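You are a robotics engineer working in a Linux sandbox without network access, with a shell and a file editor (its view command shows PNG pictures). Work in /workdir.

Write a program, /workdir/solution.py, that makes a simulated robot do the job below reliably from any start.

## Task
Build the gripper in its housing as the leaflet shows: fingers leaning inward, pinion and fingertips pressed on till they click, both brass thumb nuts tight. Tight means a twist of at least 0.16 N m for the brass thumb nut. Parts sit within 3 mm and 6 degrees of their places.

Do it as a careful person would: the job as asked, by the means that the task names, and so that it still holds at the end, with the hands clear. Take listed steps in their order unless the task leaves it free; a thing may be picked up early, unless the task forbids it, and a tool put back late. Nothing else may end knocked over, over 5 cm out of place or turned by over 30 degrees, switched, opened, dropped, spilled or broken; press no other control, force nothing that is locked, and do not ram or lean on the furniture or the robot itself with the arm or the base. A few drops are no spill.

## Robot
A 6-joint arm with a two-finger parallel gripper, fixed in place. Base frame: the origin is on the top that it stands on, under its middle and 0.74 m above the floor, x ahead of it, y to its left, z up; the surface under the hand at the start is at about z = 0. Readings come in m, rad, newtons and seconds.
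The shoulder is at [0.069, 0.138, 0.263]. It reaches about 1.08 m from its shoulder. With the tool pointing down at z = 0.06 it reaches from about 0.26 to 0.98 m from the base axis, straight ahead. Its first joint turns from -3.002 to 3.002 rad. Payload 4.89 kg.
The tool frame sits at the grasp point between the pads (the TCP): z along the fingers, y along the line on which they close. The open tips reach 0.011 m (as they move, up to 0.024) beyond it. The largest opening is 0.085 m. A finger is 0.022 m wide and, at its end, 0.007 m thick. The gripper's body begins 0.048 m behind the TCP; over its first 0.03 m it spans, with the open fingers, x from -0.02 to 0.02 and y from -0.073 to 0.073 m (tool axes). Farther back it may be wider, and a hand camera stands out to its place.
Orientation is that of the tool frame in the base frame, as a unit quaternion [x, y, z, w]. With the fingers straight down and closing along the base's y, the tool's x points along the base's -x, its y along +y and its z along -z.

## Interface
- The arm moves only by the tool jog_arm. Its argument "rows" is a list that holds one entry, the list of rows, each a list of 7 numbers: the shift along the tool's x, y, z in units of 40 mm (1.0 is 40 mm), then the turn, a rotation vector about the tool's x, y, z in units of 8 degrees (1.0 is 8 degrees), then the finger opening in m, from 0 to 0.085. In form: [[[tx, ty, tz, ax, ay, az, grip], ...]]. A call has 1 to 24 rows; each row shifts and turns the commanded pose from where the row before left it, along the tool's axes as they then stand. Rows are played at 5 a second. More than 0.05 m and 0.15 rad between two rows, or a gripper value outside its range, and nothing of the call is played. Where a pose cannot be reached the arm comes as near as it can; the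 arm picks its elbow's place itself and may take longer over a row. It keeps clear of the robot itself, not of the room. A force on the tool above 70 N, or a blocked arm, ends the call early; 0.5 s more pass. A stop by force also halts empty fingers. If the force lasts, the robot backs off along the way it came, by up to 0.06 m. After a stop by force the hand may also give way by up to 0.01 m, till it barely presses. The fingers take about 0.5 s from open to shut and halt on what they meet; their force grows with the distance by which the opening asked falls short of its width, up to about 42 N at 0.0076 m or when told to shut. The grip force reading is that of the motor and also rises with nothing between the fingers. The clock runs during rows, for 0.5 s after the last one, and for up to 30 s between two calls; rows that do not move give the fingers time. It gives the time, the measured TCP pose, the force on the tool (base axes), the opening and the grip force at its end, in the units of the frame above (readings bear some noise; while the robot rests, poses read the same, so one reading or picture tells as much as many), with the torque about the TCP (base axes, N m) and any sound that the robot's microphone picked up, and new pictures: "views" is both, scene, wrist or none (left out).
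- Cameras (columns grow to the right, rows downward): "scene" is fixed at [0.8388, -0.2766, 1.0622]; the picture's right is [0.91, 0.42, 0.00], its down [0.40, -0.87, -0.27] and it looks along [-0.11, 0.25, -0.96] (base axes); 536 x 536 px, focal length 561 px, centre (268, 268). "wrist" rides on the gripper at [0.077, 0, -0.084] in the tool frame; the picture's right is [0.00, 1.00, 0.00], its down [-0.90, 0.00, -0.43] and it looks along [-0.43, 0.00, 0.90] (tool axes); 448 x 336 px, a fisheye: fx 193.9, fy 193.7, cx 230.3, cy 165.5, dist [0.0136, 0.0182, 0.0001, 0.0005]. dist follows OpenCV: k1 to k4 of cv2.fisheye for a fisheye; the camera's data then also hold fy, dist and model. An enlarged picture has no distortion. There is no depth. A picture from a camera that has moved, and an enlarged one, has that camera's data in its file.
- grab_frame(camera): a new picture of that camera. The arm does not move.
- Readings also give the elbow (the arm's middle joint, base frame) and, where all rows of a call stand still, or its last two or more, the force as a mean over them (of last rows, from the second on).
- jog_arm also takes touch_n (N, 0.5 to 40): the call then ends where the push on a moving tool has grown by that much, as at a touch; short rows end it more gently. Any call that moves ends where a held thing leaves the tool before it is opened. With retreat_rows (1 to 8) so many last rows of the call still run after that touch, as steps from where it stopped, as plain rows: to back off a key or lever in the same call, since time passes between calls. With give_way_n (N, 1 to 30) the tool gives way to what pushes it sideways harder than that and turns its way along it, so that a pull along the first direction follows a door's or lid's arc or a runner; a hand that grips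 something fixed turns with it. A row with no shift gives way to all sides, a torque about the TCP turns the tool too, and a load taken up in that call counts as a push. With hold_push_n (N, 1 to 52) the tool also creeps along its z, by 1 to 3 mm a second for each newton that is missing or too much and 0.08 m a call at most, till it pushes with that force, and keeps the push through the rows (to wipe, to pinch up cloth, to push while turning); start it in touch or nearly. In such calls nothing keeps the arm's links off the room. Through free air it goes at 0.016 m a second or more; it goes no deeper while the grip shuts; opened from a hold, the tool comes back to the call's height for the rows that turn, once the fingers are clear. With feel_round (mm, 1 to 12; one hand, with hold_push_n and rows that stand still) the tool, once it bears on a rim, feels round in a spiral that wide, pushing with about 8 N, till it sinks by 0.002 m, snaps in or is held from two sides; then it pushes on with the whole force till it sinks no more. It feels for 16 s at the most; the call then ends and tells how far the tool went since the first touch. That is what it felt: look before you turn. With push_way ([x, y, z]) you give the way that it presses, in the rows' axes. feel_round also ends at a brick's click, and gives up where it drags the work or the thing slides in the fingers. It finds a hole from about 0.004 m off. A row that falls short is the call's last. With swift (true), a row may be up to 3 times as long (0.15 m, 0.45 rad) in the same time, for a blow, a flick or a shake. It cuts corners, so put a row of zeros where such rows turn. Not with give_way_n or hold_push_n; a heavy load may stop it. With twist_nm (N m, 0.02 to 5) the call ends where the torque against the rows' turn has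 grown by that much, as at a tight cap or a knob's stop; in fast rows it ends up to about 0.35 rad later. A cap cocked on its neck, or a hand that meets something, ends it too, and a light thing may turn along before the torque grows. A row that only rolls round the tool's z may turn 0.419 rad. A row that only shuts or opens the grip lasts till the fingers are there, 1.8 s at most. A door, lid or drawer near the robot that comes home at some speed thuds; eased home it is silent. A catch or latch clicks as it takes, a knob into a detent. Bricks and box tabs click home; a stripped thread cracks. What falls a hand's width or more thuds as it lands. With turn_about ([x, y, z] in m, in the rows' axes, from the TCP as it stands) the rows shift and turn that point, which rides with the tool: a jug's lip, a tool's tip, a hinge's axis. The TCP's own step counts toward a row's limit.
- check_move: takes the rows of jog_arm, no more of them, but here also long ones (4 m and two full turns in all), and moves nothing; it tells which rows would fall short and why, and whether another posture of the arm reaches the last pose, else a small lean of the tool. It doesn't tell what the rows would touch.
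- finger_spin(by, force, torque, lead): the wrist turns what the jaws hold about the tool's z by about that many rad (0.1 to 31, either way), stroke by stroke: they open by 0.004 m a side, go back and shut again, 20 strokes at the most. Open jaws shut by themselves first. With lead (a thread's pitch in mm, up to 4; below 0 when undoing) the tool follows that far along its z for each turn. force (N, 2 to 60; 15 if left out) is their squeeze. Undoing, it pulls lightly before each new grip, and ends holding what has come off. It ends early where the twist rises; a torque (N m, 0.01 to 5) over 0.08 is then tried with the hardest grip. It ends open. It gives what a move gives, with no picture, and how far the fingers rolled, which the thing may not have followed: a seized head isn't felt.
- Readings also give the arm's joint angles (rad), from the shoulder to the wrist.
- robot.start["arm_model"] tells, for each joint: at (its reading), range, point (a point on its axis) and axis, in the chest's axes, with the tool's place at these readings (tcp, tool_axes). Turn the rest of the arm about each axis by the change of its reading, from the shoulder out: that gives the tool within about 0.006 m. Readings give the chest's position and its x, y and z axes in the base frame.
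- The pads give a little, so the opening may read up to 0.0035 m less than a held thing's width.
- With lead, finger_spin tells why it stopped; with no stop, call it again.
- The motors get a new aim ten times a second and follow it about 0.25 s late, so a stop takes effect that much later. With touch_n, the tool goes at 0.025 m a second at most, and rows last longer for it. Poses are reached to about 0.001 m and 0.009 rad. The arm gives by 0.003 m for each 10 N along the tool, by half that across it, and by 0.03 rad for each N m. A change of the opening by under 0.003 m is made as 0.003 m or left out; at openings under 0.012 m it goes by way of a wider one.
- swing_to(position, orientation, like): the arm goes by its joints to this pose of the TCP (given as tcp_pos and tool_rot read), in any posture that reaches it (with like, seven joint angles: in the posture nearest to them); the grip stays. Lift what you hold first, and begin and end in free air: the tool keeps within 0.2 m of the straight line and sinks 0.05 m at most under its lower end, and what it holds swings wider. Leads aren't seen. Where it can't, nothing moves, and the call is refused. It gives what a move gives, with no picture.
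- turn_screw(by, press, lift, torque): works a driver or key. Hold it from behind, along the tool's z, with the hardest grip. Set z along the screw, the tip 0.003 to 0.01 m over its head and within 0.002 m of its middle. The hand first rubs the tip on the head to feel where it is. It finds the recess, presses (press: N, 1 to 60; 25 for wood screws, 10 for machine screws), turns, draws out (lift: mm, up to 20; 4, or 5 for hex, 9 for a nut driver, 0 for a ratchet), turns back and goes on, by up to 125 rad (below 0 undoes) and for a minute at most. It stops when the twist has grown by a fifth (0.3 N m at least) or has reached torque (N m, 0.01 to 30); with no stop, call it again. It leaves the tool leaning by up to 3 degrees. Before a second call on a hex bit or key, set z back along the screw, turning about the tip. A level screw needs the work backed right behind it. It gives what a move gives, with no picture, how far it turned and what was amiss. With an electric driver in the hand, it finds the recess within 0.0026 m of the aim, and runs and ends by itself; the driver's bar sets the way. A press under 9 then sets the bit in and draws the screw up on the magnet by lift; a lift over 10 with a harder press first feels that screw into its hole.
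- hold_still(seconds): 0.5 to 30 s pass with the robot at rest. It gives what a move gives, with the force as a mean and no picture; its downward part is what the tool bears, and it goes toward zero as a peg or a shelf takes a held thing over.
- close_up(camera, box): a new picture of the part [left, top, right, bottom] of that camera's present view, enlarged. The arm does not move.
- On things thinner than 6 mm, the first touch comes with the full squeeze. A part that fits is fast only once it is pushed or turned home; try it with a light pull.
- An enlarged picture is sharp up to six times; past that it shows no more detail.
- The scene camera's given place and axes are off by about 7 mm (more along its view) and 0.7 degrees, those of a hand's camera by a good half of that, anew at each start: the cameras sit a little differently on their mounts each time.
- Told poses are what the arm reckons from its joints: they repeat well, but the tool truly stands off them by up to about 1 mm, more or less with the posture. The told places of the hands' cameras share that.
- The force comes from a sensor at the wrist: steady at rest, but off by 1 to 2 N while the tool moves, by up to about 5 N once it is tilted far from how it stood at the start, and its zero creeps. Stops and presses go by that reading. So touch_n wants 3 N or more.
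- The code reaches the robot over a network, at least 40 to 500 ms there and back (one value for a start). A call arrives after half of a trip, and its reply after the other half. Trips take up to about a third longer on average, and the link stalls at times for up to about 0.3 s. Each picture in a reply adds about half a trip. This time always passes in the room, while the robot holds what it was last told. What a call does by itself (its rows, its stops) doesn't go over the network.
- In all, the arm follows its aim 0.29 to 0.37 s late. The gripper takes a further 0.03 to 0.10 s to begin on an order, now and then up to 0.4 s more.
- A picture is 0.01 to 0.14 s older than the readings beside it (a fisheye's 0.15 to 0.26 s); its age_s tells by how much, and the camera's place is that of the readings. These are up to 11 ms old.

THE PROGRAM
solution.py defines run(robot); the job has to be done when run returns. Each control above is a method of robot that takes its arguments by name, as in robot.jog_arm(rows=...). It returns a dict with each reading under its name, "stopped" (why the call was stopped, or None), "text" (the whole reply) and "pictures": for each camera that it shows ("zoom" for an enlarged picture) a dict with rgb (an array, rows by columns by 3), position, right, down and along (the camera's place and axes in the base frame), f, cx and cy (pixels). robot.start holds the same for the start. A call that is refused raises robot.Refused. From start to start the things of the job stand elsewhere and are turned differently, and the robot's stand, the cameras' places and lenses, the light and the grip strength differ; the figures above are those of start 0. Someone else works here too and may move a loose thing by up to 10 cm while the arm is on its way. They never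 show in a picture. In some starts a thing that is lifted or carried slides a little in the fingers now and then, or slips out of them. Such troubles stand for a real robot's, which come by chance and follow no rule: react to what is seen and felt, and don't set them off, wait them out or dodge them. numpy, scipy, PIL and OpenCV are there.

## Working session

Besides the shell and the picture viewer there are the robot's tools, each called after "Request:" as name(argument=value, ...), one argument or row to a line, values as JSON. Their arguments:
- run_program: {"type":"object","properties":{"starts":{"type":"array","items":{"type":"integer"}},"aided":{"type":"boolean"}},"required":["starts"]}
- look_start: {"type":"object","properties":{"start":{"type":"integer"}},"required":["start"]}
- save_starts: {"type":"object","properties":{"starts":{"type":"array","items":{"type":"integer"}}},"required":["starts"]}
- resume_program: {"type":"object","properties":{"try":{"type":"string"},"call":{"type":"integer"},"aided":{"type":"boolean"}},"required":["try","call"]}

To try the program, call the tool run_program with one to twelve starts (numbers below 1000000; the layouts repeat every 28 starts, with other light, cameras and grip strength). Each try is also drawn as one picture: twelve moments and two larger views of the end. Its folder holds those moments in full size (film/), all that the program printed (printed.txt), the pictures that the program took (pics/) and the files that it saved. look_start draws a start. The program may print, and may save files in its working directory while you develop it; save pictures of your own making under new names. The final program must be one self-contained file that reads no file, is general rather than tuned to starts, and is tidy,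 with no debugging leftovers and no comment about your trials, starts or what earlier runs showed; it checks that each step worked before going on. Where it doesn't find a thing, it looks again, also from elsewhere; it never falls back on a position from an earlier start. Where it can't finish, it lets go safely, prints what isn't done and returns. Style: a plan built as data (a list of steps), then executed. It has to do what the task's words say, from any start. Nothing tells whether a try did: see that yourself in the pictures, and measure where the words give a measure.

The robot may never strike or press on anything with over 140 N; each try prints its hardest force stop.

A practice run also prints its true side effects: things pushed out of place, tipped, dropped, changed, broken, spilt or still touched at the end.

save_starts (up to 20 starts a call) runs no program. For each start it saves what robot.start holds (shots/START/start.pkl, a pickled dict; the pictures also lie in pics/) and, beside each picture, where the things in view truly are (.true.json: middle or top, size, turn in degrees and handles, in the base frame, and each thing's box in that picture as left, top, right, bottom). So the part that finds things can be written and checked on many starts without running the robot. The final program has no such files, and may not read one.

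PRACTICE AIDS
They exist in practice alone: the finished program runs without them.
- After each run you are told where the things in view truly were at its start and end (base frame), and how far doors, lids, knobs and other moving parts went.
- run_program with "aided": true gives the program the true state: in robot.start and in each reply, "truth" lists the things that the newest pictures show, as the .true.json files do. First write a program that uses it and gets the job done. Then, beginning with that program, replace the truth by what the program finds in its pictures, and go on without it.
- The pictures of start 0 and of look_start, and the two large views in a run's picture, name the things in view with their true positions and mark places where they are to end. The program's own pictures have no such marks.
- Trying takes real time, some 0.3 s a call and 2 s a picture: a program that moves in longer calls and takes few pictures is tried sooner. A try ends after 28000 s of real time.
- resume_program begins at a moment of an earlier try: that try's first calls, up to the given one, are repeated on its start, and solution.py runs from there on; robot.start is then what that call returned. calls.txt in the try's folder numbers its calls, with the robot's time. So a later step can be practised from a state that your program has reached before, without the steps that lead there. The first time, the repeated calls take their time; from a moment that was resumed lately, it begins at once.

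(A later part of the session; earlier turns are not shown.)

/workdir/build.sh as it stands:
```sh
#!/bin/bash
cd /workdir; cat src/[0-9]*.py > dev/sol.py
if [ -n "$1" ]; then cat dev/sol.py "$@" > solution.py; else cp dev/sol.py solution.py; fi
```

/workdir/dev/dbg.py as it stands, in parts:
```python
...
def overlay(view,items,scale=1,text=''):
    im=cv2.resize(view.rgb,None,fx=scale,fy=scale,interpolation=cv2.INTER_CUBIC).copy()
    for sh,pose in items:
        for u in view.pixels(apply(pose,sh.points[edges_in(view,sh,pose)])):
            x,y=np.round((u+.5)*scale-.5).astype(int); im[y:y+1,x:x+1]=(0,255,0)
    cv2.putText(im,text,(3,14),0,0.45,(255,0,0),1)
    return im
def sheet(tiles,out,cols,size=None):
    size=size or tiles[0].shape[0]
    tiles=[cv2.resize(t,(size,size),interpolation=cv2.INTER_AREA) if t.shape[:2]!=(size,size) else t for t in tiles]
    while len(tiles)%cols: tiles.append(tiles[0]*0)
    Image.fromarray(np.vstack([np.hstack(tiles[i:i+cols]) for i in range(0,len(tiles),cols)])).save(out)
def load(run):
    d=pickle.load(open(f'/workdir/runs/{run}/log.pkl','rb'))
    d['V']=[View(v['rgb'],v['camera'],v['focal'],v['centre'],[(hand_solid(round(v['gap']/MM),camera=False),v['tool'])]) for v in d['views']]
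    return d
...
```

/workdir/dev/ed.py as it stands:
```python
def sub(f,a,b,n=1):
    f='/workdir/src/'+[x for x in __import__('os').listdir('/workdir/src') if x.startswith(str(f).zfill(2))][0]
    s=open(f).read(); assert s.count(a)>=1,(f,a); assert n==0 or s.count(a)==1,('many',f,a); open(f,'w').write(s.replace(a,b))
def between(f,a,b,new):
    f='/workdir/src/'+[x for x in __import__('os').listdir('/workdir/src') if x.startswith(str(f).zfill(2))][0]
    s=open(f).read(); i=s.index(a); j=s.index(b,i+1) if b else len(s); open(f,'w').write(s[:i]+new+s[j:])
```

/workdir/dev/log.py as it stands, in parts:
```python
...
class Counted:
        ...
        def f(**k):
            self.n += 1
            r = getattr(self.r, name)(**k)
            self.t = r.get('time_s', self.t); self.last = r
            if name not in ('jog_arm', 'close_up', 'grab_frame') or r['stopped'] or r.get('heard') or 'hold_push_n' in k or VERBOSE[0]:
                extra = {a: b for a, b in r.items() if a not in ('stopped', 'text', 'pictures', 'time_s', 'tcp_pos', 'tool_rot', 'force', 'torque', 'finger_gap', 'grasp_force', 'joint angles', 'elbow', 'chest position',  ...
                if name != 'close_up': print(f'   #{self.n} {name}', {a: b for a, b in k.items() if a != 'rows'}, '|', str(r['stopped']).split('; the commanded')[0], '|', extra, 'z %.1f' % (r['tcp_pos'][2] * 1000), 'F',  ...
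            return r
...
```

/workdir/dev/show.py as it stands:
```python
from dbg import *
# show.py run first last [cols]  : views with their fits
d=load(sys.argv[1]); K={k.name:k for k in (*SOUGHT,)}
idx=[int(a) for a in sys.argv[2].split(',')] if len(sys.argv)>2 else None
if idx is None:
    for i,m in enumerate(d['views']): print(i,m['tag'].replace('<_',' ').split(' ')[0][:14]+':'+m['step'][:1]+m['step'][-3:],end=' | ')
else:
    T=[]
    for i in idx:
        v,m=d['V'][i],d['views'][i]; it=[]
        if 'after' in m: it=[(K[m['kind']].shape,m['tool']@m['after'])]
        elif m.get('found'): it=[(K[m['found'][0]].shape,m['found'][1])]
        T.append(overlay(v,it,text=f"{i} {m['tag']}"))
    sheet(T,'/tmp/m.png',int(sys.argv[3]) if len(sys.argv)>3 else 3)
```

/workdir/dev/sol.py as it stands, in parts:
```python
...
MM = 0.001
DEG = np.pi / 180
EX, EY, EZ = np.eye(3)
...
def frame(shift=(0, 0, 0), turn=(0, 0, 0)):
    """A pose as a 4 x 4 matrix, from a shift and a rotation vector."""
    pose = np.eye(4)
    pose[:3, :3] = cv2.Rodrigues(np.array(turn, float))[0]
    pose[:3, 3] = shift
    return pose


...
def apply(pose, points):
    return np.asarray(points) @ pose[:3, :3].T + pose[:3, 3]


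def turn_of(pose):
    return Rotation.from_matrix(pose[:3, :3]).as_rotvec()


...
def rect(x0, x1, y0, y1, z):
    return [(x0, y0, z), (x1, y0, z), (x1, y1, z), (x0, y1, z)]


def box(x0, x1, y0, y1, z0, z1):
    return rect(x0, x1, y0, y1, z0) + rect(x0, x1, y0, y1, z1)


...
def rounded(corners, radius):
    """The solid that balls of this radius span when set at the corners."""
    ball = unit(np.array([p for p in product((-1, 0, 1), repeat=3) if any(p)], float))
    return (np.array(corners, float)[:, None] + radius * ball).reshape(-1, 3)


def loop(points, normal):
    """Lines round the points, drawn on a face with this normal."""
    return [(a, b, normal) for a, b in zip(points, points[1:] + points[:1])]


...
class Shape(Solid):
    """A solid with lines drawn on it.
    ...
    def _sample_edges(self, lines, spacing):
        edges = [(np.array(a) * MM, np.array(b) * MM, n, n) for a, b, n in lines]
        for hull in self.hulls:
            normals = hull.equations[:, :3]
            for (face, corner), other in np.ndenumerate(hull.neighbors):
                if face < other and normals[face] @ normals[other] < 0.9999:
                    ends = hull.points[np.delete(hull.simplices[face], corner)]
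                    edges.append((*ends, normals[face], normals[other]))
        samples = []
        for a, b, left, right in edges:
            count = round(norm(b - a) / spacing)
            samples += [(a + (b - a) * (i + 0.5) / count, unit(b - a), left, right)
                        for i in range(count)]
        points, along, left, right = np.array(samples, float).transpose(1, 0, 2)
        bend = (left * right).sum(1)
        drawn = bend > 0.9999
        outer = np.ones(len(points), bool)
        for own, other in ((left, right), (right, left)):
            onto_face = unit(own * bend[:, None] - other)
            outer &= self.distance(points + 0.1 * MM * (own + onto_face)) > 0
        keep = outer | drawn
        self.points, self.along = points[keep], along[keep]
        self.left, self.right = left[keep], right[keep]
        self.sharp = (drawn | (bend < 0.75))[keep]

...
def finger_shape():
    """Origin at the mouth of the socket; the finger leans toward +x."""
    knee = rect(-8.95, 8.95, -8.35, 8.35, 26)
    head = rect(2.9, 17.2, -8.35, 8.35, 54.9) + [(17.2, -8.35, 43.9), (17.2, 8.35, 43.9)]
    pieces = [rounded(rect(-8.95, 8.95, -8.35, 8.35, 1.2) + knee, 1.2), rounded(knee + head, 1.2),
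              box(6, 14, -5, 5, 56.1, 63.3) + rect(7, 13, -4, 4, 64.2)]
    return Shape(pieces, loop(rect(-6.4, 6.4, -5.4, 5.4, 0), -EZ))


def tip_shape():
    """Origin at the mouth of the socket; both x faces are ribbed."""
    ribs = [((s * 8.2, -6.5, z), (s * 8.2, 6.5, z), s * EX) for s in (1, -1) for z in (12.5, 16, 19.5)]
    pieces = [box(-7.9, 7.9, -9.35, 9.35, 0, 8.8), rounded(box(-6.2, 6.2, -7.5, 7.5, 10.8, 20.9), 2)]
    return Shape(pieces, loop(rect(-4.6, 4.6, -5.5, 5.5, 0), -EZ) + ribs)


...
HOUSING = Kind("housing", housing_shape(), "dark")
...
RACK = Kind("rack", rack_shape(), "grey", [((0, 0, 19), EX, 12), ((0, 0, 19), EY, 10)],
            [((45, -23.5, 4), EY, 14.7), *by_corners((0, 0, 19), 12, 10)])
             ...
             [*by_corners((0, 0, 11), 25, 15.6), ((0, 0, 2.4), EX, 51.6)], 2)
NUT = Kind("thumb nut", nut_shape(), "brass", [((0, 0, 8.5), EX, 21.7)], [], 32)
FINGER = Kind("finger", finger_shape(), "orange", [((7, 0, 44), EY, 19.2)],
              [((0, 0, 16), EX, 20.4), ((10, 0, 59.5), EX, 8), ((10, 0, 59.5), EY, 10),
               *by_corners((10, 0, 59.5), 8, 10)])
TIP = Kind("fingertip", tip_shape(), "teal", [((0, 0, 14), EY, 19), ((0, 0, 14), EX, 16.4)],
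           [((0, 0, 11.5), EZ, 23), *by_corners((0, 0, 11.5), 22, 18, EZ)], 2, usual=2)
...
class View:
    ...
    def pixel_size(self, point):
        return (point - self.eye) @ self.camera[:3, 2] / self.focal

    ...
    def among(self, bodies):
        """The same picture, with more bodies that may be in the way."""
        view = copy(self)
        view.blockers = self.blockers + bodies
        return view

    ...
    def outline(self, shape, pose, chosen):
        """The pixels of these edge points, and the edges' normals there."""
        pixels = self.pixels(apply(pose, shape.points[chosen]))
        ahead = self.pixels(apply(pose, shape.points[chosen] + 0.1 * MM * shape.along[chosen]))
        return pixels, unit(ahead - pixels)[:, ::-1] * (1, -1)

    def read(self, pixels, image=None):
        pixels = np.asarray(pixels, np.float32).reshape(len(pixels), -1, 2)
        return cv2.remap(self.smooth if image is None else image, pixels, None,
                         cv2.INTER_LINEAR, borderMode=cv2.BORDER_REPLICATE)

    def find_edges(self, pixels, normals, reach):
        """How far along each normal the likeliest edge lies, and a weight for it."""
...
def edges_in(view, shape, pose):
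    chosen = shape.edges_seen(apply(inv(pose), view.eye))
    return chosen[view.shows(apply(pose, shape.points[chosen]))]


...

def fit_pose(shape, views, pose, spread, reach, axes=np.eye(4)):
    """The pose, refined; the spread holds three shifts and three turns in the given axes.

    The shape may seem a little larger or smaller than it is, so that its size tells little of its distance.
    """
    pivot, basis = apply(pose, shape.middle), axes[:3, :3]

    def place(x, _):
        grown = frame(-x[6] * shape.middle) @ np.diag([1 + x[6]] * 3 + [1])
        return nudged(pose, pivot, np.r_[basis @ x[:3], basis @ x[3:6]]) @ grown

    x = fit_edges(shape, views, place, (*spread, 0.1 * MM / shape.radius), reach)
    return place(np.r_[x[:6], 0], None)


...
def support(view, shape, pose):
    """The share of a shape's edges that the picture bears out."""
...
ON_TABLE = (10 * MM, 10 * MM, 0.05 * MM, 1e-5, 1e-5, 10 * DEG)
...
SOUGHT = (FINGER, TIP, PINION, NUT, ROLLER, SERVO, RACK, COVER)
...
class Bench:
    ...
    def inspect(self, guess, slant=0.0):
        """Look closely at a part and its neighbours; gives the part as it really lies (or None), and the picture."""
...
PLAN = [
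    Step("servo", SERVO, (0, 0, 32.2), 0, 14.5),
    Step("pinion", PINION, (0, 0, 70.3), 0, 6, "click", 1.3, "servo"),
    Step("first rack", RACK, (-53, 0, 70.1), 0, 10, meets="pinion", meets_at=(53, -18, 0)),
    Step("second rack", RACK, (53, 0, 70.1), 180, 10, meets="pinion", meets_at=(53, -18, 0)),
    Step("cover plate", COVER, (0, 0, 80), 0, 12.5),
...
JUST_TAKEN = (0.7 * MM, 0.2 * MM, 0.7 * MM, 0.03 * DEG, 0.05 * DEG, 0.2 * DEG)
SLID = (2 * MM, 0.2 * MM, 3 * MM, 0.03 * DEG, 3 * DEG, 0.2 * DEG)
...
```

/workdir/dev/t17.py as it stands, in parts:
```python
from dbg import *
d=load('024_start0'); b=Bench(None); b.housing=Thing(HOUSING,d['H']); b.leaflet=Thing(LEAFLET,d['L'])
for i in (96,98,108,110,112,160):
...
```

```bash
cd /workdir && grep -A12 "== second thumb" runs/027_start21/full.txt | cut -c1-270;grep  "finger_spin" runs/027_start21/full.txt | head -3| cut -c1-290; python3 dev/show.py 027_start21 133,141,147,149,150,151 3
```

```text
== second thumb nut call 230 t 643.2 cpu 41
   inspect thumb nut q 0.79 -> 0.75 [-17. 460.   7.] up 1.00 pic 87
   took w22 tilt 0 [ 0.09 -0.13 -0.73 -0.    0.    0.  ] q 0.80 gap 22.1 pic 89
   lined [-0.13 -0.09 10.74  0.04 -0.16 -0.11] seen [ 0.14 -0.28 -0.04] pic 96
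   #252 jog_arm {'touch_n': 5} | stopped in row 4: the force on the tool changed by as much as was asked | {} z 117.1 F [0.2, 0.1, 1.2] gap 22.1
   entered [-0.57  0.51  6.36  0.14  0.34  0.22]
   #253 finger_spin {'by': 31, 'force': 20, 'torque': 0.25, 'lead': 1.0} | None | {'mean force': [-0.04, 0.27, 0.36], 'fingers rolled': 18.675, 'strokes': 7} z 113.2 F [0.1, 0.0, 0.6] gap 32.9
   #254 finger_spin {'by': np.float64(22.993148198998078), 'force': 20, 'torque': 0.25, 'lead': 1.0} | None | {'mean force': [0.38, 0.46, 0.42], 'fingers rolled': 15.708, 'strokes': 6} z 110.2 F [0.5, 0.6, 0.5] gap 31.6
   #255 finger_spin {'by': np.float64(4.150129925166756), 'force': 20, 'torque': 0.25, 'lead': 1.0} | the twist at the wrist rose to the torque asked for | {'mean force': [0.93, 0.61, 0.65], 'fingers rolled': 3.386, 'strokes': 4} z 109.1 F [1.2, 0.5, 0.6] gap 31.6
   screwed True -1.6
   measured [-0.06 -0.05  0.34 -0.   -0.    0.29] q 0.76 pic 100
The second thumb nut is in.
== first finger call 262 t 852.7 cpu 48
   #221 finger_spin {'by': 31, 'force': 20, 'torque': 0.25, 'lead': 1.0} | None | {'mean force': [-0.17, 0.34, -0.67], 'fingers rolled': 18.5, 'strokes': 7} z 115.7 F [0.0, 0.1, -0.8] gap 31.9
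   #222 finger_spin {'by': 31, 'force': 20, 'torque': 0.25, 'lead': 1.0} | None | {'mean force': [-0.19, -0.28, -0.45], 'fingers rolled': 15.708, 'strokes': 6} z 112.8 F [-0.2, -0.1, -0.8] gap 31.9
   #223 finger_spin {'by': np.float64(17.37696214835542), 'force': 20, 'torque': 0.25, 'lead': 1.0} | the twist at the wrist rose to the torque asked for | {'mean force': [0.35, -0.17, -0.31], 'fingers rolled': 4.136, 'strokes': 4} z 112.3 F [0.3, -0.2, -0.2] gap 31.9
```

View /tmp/m.png

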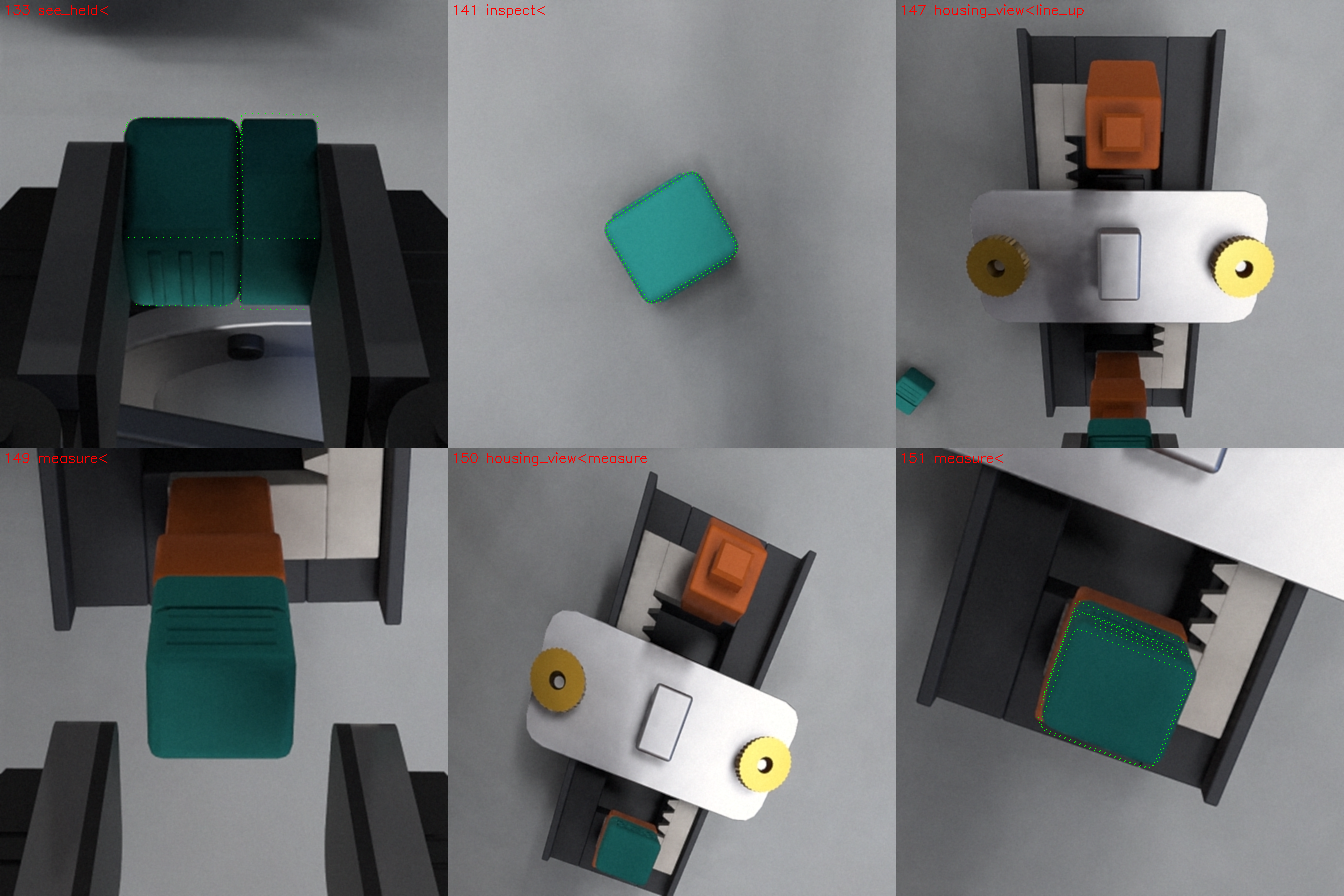

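```bash
cd /workdir/dev; cat > t18.py <<'E'
from dbg import *
d=load('027_start21'); H=d['H']
def six(p): return np.r_[p[:3, 3] / MM, turn_of(p) / DEG]
S={s.name:(s.kind,H@frame(np.multiply(s.at,MM),s.yaw*DEG*EZ)) for s in PLAN}
for idx in ([124,126],[145,147],[148,150],[149,151]):
  for n in ('first rack','second rack','first finger','second finger'):
    k,p=S[n]; V=[d['V'][i].among([(HOUSING.shape,H)]+[(a.shape,b) for m,(a,b) in S.items() if m!=n and 'tip' not in m or (m=='first fingertip' and idx[0]>147)]) for i in idx]
    q=fit_pose(k.shape,V,p,(2*MM,2*MM,.3*MM,*([.1*DEG]*2 if k is RACK else [2*DEG]*2),2*DEG),2*MM)
    print(idx,n,six(inv(p)@q),[round(float(support(v,k.shape,q)),2) for v in V])
T=[overlay(d['V'][i],[],2)[y:y+600,x:x+600] for i,y,x in((137,150,150),(139,150,150),(143,150,150),(135,150,150),(141,150,150),(149,100,150))]
sheet(T,'/tmp/m.png',3,448)
E
timeout 200 python3 t18.py
```

```text
[124, 126] first rack [0.09 0.92 0.14 0.   0.01 0.1 ] [0.23, 0.6]
[124, 126] second rack [ 0.44 -0.34  0.15 -0.    0.01 -0.19] [0.47, 0.39]
[124, 126] first finger [ 0.45  0.95 -0.03 -0.05 -0.31 -0.  ] [0.7, 0.39]
[124, 126] second finger [-0.47  0.11  0.21  0.11  0.2  -0.16] [0.68, 0.73]
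[145, 147] first rack [ 0.04  0.66 -0.    0.    0.   -0.12] [0.6, 0.65]
[145, 147] second rack [ 0.65 -0.13 -0.02  0.   -0.    0.04] [0.45, 0.24]
[145, 147] first finger [ 1.56  0.62 -0.06 -0.23 -1.26 -0.81] [0.58, 0.36]
[145, 147] second finger [-0.31  0.37  0.05 -0.15  0.44 -0.26] [0.28, 0.8]
[148, 150] first rack [-0.85  0.71  0.03 -0.    0.    0.01] [0.51, 0.44]
[148, 150] second rack [ 0.83  0.28 -0.04 -0.   -0.01 -0.47] [0.46, 0.56]
[148, 150] first finger [ 0.69  1.29 -0.15  0.61 -2.32 -0.04] [0.42, 0.54]
[148, 150] second finger [-0.28  0.64  0.14  0.09  0.65 -0.12] [0.78, 0.66]
[149, 151] first rack [-0.8   0.74  0.04  0.   -0.   -0.05] [0.34, 0.48]
[149, 151] second rack [ 0.  0.  0.  0. -0. -0.] [0.0, 0.0]
[149, 151] first finger [ 0.61  0.11 -0.16 -0.79 -2.27 -0.1 ] [0.44, 0.44]
[149, 151] second finger [ 0. -0.  0.  0. -0. -0.] [0.0, 0.0]
```

View /tmp/m.png

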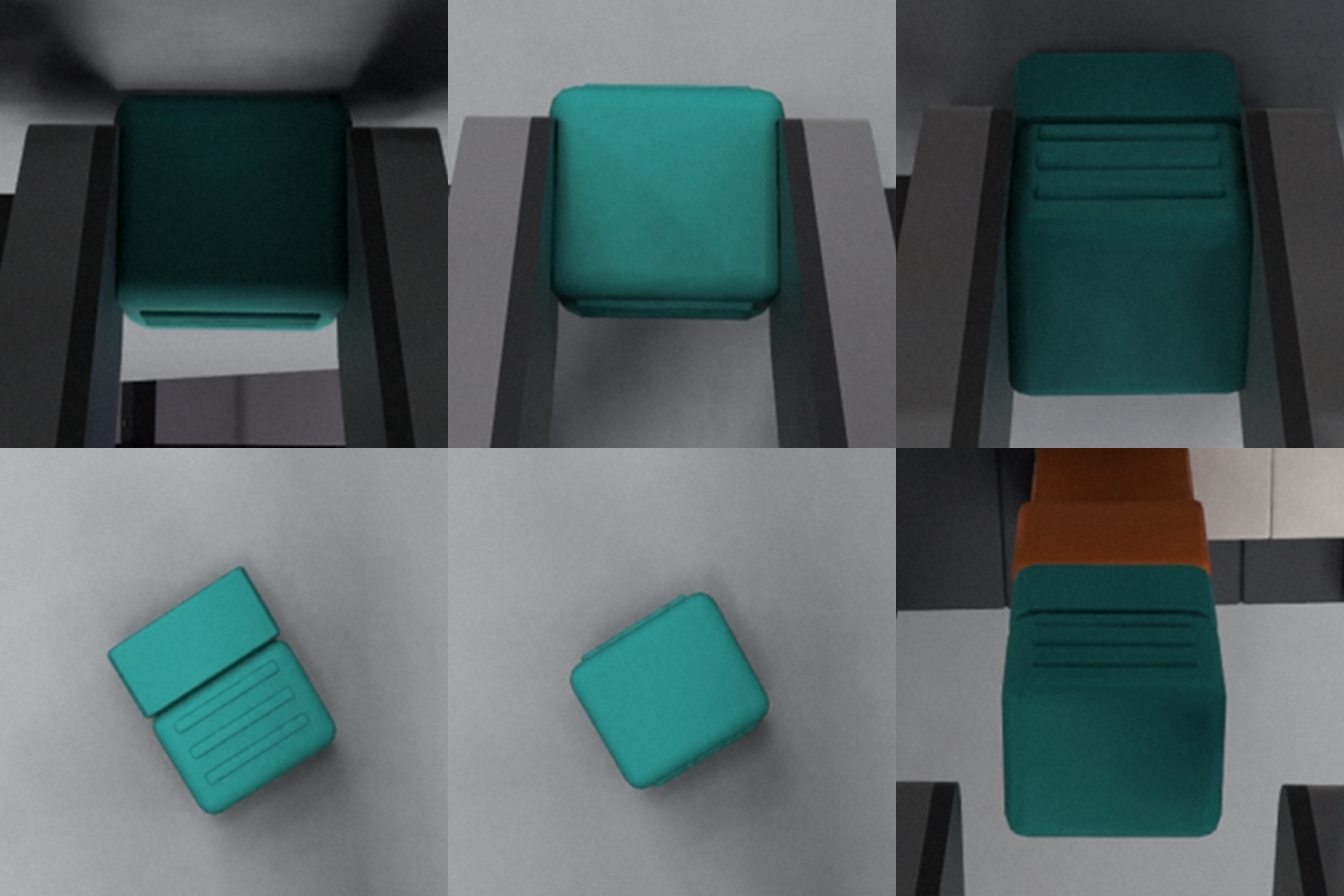

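```bash
cd /workdir/dev; cat > t19.py <<'E'
from dbg import *
import sol
K={k.name:k for k in SOUGHT}
def ball(corners,r):
    pts=[(np.cos(a)*np.cos(b),np.sin(a)*np.cos(b),np.sin(b)) for a in np.arange(12)*30*DEG for b in np.arange(-3,4)*30*DEG]
    return (np.array(corners,float)[:,None]+r*np.unique(np.round(pts,6),axis=0)).reshape(-1,3)
def tip(bx=7.9,by=9.35,bz=8.8,px=8.,py=9.5,pz=23.,p0=8.8,r=2.,rib=8.4,rl=7.,rw=.7,z1=12.5,dz=3.5):
    ribs=[box(-rib,rib,-rl,rl,z-rw,z+rw) for z in z1+dz*np.arange(3)]
    return Shape([box(-bx,bx,-by,by,0,bz),ball(box(r-px,px-r,r-py,py-r,p0+r,pz-r),r)]+ribs,loop(rect(-4.6,4.6,-5.5,5.5,0),-EZ))
def finger(hx=10.15,hy=9.55,r=1.2,kz=26.,x0=1.7,x1=18.4,top=56.1,z1=43.9,pc=10.,pw=4.,pd=5.,pz=63.3,pt=64.2):
    knee=rect(r-hx,hx-r,r-hy,hy-r,kz); head=rect(x0+r,x1-r,r-hy,hy-r,top-r)+[(x1-r,r-hy,z1),(x1-r,hy-r,z1)]
    return Shape([ball(rect(r-hx,hx-r,r-hy,hy-r,r)+knee,r),ball(knee+head,r),box(pc-pw,pc+pw,-pd,pd,top,pz)+rect(pc-pw+1,pc+pw-1,1-pd,pd-1,pt)],loop(rect(-6.4,6.4,-5.4,5.4,0),-EZ))
def data(kind):
    out=[]
    for run in ('024_start0','024_start21','027_start21'):
        d=load(run); V=[v.among([(HOUSING.shape,d['H'])]) for v in d['V']]; M=d['views']
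        for i,m in enumerate(M[:-3]):
            if m['tag'].startswith('inspect') and m.get('found') and m['found'][0]==kind.name and M[i+1]['tag'].startswith('take'): out.append(([V[i],V[i+1]]+[V[i+2]]*0,m['found'][1],ON_TABLE,np.eye(4)))
            if m.get('kind')==kind.name and 'after' in m and m['tag'].startswith('take') and i<152: out.append(([V[i]],m['tool']@m['after'],JUST_TAKEN,m['tool']))
            if m['tag'].startswith('measure') and m.get('found') and m['found'][0]==kind.name: out.append(([V[i],V[i-2]],m['found'][1],(MM,MM,MM,DEG,DEG,DEG),np.eye(4)))
    return out
def score(sh,D,sup=False):
    s=[]
    for V,p,sp,ax in D:
        q=fit_pose(sh,V,p,sp,.8*MM,ax)
        for v in V:
            if sup: s.append(support(v,sh,q)); continue
            ch=edges_in(v,sh,q); px,n=v.outline(sh,q,ch); ps=v.pixel_size(q[:3,3]); m,w=v.find_edges(px,n,max(2,.6*MM/ps))
            s.append((w*np.exp(-(m*ps/(.25*MM))**2)).mean())
    return np.array(s) if sup else np.mean(s)
import inspect
name=sys.argv[1]; f={'tip':tip,'finger':finger}[name]; kind={'tip':TIP,'finger':FINGER}[name]; D=data(kind)
P={k:v.default for k,v in inspect.signature(f).parameters.items()}
print('old',score(kind.shape,D),score(kind.shape,D,1)); best=score(f(**P),D); print('new',best,score(f(**P),D,1),flush=True)
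for step in (.3,.15):
    for k in P:
        for sg in (1,-1):
            moved=False
            for _ in range(4):
                Q={**P,k:P[k]+sg*step}; s=score(f(**Q),D)
                if s>best+.001: P,best,moved=Q,s,True
                else: break
            if moved: break
    print({k:round(v,2) for k,v in P.items()},best,flush=True)
print(score(f(**P),D,1),len(f(**P).planes))
E
timeout 560 python3 t19.py tip & timeout 560 python3 t19.py finger > /tmp/f.txt; wait; cat /tmp/f.txt
```

```text
old 0.4713912704864238 [0.77 0.72 0.57 0.7  0.5  0.74 0.49 0.74 0.82 0.45 0.72]
new 0.46087607320101254 [0.66 0.5  0.68 0.49 0.63 0.78 0.52 0.82 0.73 0.51 0.9 ]
{'bx': 7.6, 'by': 9.05, 'bz': 8.8, 'px': 8.6, 'py': 9.5, 'pz': 22.7, 'p0': 9.1, 'r': 2.0, 'rib': 8.4, 'rl': 7.0, 'rw': 0.7, 'z1': 12.5, 'dz': 3.5} 0.6267084974520535
{'bx': 7.6, 'by': 9.2, 'bz': 8.8, 'px': 8.6, 'py': 9.5, 'pz': 22.85, 'p0': 8.95, 'r': 2.3, 'rib': 8.4, 'rl': 7.0, 'rw': 0.7, 'z1': 12.5, 'dz': 3.5} 0.661061361351969
[0.83 0.86 0.78 0.88 0.64 0.89 0.91 0.88 0.9  0.79 0.78] 154
old 0.49644118287813566 [0.68 0.57 0.71 0.79 0.71 0.58 0.83 0.77 0.75 0.86]
new 0.5541937849513283 [0.72 0.6  0.69 0.72 0.69 0.68 0.85 0.78 0.86 0.88]
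{'hx': 10.45, 'hy': 9.55, 'r': 1.2, 'kz': 26.0, 'x0': 1.7, 'x1': 18.1, 'top': 56.4, 'z1': 43.9, 'pc': 10.0, 'pw': 4.0, 'pd': 5.0, 'pz': 63.6, 'pt': 63.9} 0.6571597233606044
{'hx': 10.6, 'hy': 9.55, 'r': 1.2, 'kz': 26.0, 'x0': 1.7, 'x1': 18.1, 'top': 56.55, 'z1': 43.9, 'pc': 10.15, 'pw': 4.0, 'pd': 5.0, 'pz': 63.45, 'pt': 63.9} 0.6821347147515875
[0.8  0.92 0.69 0.82 0.91 0.84 0.84 0.86 0.89 0.89] 281
```

```bash
cd /workdir/dev; python3 - <<'E'
from ed import *
sub(10,'(bend < 0.75)','(bend < 0.65)')
s=open('t19.py').read()
i=s.index('def tip('); j=s.index('def finger(')
s=s[:i]+'''ball=rounded
def tip(bx=7.8,by=9.3,bz=8.8,py=9.5,pz=23.,p0=8.9,r=2.1,rib=8.3,z1=12.5,dz=3.5):
    px=8.2
    ribs=[((s*rib,-6.5,z),(s*rib,6.5,z),s*EX) for s in (1,-1) for z in z1+dz*np.arange(3)]
    return Shape([box(-bx,bx,-by,by,0,bz),ball(box(r-px,px-r,r-py,py-r,p0+r,pz-r),r)],loop(rect(-4.6,4.6,-5.5,5.5,0),-EZ)+ribs*int(sys.argv[2]))
'''+s[j:]
open('t19.py','w').write(s)
E
../build.sh dev/log.py; (timeout 560 python3 t19.py tip 1; timeout 300 python3 t19.py tip 0) & timeout 560 python3 t19.py finger > /tmp/f.txt; wait; cat /tmp/f.txt
```

```text
old 0.5549756045231194 [0.85 0.82 0.63 0.89 0.55 0.8  0.57 0.9  0.9  0.55 0.95]
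new 0.5528768165617266 [0.81 0.89 0.76 0.9  0.54 0.74 0.59 0.88 0.9  0.54 0.93]
{'bx': 7.2, 'by': 9.3, 'bz': 8.8, 'py': 9.5, 'pz': 23.0, 'p0': 8.9, 'r': 1.5, 'rib': 8.0, 'z1': 12.5, 'dz': 3.5} 0.6033935393232122
{'bx': 7.65, 'by': 9.15, 'bz': 8.8, 'py': 9.5, 'pz': 22.85, 'p0': 8.9, 'r': 1.5, 'rib': 8.0, 'z1': 12.5, 'dz': 3.5} 0.6365292400306717
[0.8  0.87 0.88 0.87 0.65 0.76 0.88 0.89 0.88 0.58 0.93] 84
old 0.5549756045231194 [0.85 0.82 0.63 0.89 0.55 0.8  0.57 0.9  0.9  0.55 0.95]
new 0.610702604707782 [0.74 0.87 0.76 0.87 0.72 0.55 0.56 0.91 0.86 0.54 0.94]
{'bx': 8.1, 'by': 9.0, 'bz': 8.8, 'py': 9.5, 'pz': 23.0, 'p0': 8.9, 'r': 2.1, 'rib': 8.3, 'z1': 12.5, 'dz': 3.5} 0.6220310739375073
{'bx': 8.1, 'by': 9.0, 'bz': 8.95, 'py': 9.5, 'pz': 23.0, 'p0': 8.9, 'r': 2.1, 'rib': 8.3, 'z1': 12.5, 'dz': 3.5} 0.6267816930248339
[0.87 0.86 0.71 0.87 0.72 0.85 0.56 0.85 0.86 0.75 0.92] 84
old 0.6271258290944852 [0.74 0.54 0.68 0.84 0.69 0.74 0.93 0.78 0.91 0.93]
new 0.6271258290944852 [0.74 0.54 0.68 0.84 0.69 0.74 0.93 0.78 0.91 0.93]
{'hx': 10.45, 'hy': 9.55, 'r': 1.2, 'kz': 25.7, 'x0': 1.4, 'x1': 18.4, 'top': 56.1, 'z1': 44.8, 'pc': 10.3, 'pw': 4.0, 'pd': 5.0, 'pz': 63.3, 'pt': 64.2} 0.6841615574541049
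{'hx': 10.45, 'hy': 9.55, 'r': 1.2, 'kz': 26.0, 'x0': 1.4, 'x1': 18.4, 'top': 56.25, 'z1': 44.8, 'pc': 10.3, 'pw': 4.0, 'pd': 5.0, 'pz': 63.15, 'pt': 64.2} 0.6969193468822508
[0.77 0.84 0.64 0.86 0.85 0.8  0.95 0.91 0.88 0.93] 175
```

```bash
cd /workdir/dev; python3 - <<'E'
from ed import *
between(10,'    knee = rect(','    return Shape(pieces, loop(rect(-6.4','''    foot, knee = (rect(-9.15, 9.15, -8.35, 8.35, z) for z in (1.2, 26))
    head = rect(2.7, 17.1, -8.35, 8.35, 55) + [(17.1, -8.35, 44.5), (17.1, 8.35, 44.5)]
    pieces = [rounded(foot + knee, 1.2), rounded(knee + head, 1.2),
              box(6.1, 14.1, -5, 5, 56.2, 63.2) + rect(7.1, 13.1, -4, 4, 64.1)]
''')
sub(10,'(s * 8.2, -6.5, z), (s * 8.2, 6.5, z)','(s * 8.25, -6.5, z), (s * 8.25, 6.5, z)')
sub(10,'box(-7.9, 7.9, -9.35, 9.35, 0, 8.8), rounded(box(-6.2, 6.2, -7.5, 7.5, 10.8, 20.9), 2)','box(-7.7, 7.7, -9.2, 9.2, 0, 8.8), rounded(box(-6.6, 6.6, -7.9, 7.9, 10.5, 21.3), 1.6)')
sub(20,'[((0, 0, 8.5), EX, 21.7)]','[((0, 0, 10), EX, 21.7)]')
E
../build.sh dev/log.py; cat > t20.py <<'E'
from dbg import *
K={k.name:k for k in SOUGHT}
for run in sys.argv[1:]:
    d=load(run); M=d['views']; H=d['H']; line=''
    for i,m in enumerate(M):
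        if 'after' not in m: continue
        k=K[m['kind']]; sh=k.shape; v=d['V'][i].among([(HOUSING.shape,H)]); T=m['tool']
        if m['tag'].startswith('take'):
            hold=inv(T)@fit_pose(sh,[v],T@m['after'],JUST_TAKEN,MM,T); q0=support(v,sh,T@hold); print(line); line='%d %s %.2f:'%(i,k.name[-5:],q0); n=0
        else:
            n+=1
            if n>2: continue
            p=fit_pose(sh,[v],T@hold,SLID,1.5*MM,T); h=inv(T)@p; dm=(apply(h,sh.middle)-apply(hold,sh.middle))/MM
            line+='  %.2f>%.2f (%.1f %.1f %.1fd)'%(support(v,sh,T@hold),support(v,sh,p),dm[0],dm[2],turn_of(h@inv(hold))[1]/DEG)
    print(line)
E
timeout 300 python3 t20.py 027_start21 024_start0
```

```text
3 servo 0.88:  0.73>0.71 (0.3 -0.0 2.9d)  0.84>0.83 (-0.1 -0.0 -0.3d)
17 inion 0.87:  0.83>0.85 (0.1 -0.1 -0.1d)  0.87>0.86 (0.0 -0.1 -0.2d)
30 rack 0.86:  0.89>0.90 (0.4 -0.4 -1.8d)  0.87>0.90 (0.4 -0.4 -1.9d)
42 rack 0.73:  0.88>0.93 (-0.1 0.1 -0.2d)  0.86>0.90 (-0.1 0.2 -0.2d)
56 plate 0.75:  0.88>0.89 (0.0 -0.2 -0.1d)  0.80>0.80 (0.1 -0.1 -0.1d)
71 b nut 0.74:  0.75>0.77 (0.5 -0.6 0.6d)
77 b nut 0.71:  0.65>0.66 (0.0 -0.1 0.1d)  0.67>0.67 (0.1 -0.1 -0.1d)
89 b nut 0.80:  0.75>0.71 (0.0 -0.1 0.1d)  0.70>0.71 (0.1 -0.1 0.0d)
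104 inger 0.67:  0.70>0.72 (0.1 -0.0 0.4d)  0.71>0.72 (0.2 -0.2 0.3d)
116 inger 0.85:  0.78>0.88 (-0.6 0.6 1.1d)  0.81>0.86 (-0.4 0.3 0.9d)
131 ertip 0.87:  0.60>0.87 (-1.9 2.0 0.4d)
137 ertip 0.76:  0.70>0.91 (-2.7 3.0 -2.9d)
143 ertip 0.68:  0.64>0.90 (-0.6 1.2 1.6d)  0.61>0.91 (-0.5 1.2 1.7d)
153 ertip 0.80:  0.79>0.92 (0.2 0.1 1.5d)

25 servo 0.68:  0.71>0.69 (-0.4 0.6 0.7d)  0.86>0.83 (-0.7 1.1 0.9d)
39 inion 0.83:  0.81>0.81 (0.1 -0.1 -0.2d)  0.84>0.84 (0.1 -0.2 -0.4d)
52 rack 0.75:  0.89>0.87 (0.3 -0.2 -1.3d)  0.91>0.88 (0.3 -0.3 -1.5d)
69 rack 0.69:  0.83>0.82 (0.2 -0.2 0.0d)  0.84>0.85 (0.2 -0.2 -0.1d)
81 plate 0.58:  0.54>0.77 (-0.7 0.6 0.3d)
87 plate 0.74:  0.81>0.85 (0.0 -0.0 0.0d)  0.82>0.86 (-0.0 0.0 -0.1d)
163 b nut 0.61:  0.64>0.67 (-0.2 0.1 0.0d)
```

```bash
cd /workdir/dev; python3 - <<'E'
from ed import *
sub(30,'def fit_pose(shape, views, pose, spread, reach, axes=np.eye(4)):','def fit_pose(shape, views, pose, spread, reach, axes=np.eye(4), swell=0.1 * MM):')
sub(30,'The shape may seem a little larger or smaller than it is, so that','The shape may seem larger or smaller by about the swell, so that')
sub(30,'(*spread, 0.1 * MM / shape.radius)','(*spread, swell / shape.radius)')
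E
../build.sh dev/log.py; sed -i 's/JUST_TAKEN,MM,T)/JUST_TAKEN,MM,T,SW)/; s/SLID,1.5\*MM,T)/SLID,1.5*MM,T,SW)/; s/^for run in sys.argv\[1:\]:/SW=float(sys.argv[1])*MM\nfor run in sys.argv[2:]:/' t20.py; timeout 300 python3 t20.py 1 027_start21 024_start0; python3 - <<'E'
from dbg import *
d=load('027_start21'); T=[]
for i in (131,133,137,139,143,144):
    m=d['views'][i]; h=m['after'] if m['tag'].startswith('take') else m['before']
    T.append(overlay(d['V'][i],[(TIP.shape,m['tool']@h)],2,str(i))[100:750,120:770])
sheet(T,'/tmp/m.png',3,448)
E
```

```text
3 servo 0.86:  0.73>0.71 (0.2 0.1 2.9d)  0.82>0.82 (-0.0 -0.1 -0.3d)
17 inion 0.87:  0.85>0.85 (-0.0 -0.0 -0.1d)  0.86>0.86 (-0.0 -0.0 -0.2d)
30 rack 0.86:  0.85>0.87 (0.2 -0.2 -1.8d)  0.85>0.87 (0.2 -0.2 -1.9d)
42 rack 0.73:  0.88>0.93 (-0.1 0.1 -0.2d)  0.86>0.90 (-0.2 0.2 -0.3d)
56 plate 0.75:  0.88>0.89 (0.0 -0.1 -0.1d)  0.80>0.80 (0.0 -0.1 -0.1d)
71 b nut 0.75:  0.76>0.77 (0.0 -0.0 0.6d)
77 b nut 0.70:  0.68>0.69 (-0.0 -0.1 0.1d)  0.69>0.68 (0.0 -0.0 -0.1d)
89 b nut 0.80:  0.75>0.71 (-0.0 -0.0 -0.0d)  0.70>0.71 (-0.0 -0.0 -0.1d)
104 inger 0.65:  0.65>0.69 (-0.5 0.5 1.4d)  0.65>0.67 (0.1 -0.1 0.3d)
116 inger 0.84:  0.77>0.87 (-0.3 0.1 1.2d)  0.81>0.84 (-0.2 -0.0 0.9d)
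131 ertip 0.86:  0.60>0.64 (-0.4 0.1 -0.0d)
137 ertip 0.76:  0.68>0.47 (-0.5 -0.0 -3.0d)
143 ertip 0.81:  0.84>0.85 (0.0 0.3 1.6d)  0.82>0.85 (0.0 0.3 1.8d)
153 ertip 0.91:  0.92>0.90 (0.0 0.3 1.5d)

25 servo 0.69:  0.71>0.74 (-0.2 0.3 0.7d)  0.86>0.89 (-0.2 0.3 0.9d)
39 inion 0.83:  0.81>0.80 (-0.0 -0.1 -0.2d)  0.84>0.85 (-0.0 -0.0 -0.4d)
52 rack 0.72:  0.90>0.88 (0.2 -0.1 -1.4d)  0.89>0.89 (0.2 -0.1 -1.5d)
69 rack 0.70:  0.83>0.83 (-0.0 0.1 0.0d)  0.84>0.84 (-0.0 0.1 -0.1d)
81 plate 0.58:  0.54>0.72 (-0.5 0.3 0.3d)
87 plate 0.74:  0.81>0.86 (0.1 -0.1 0.0d)  0.81>0.86 (0.1 -0.1 -0.1d)
163 b nut 0.60:  0.63>0.66 (-0.1 0.0 0.0d)
```

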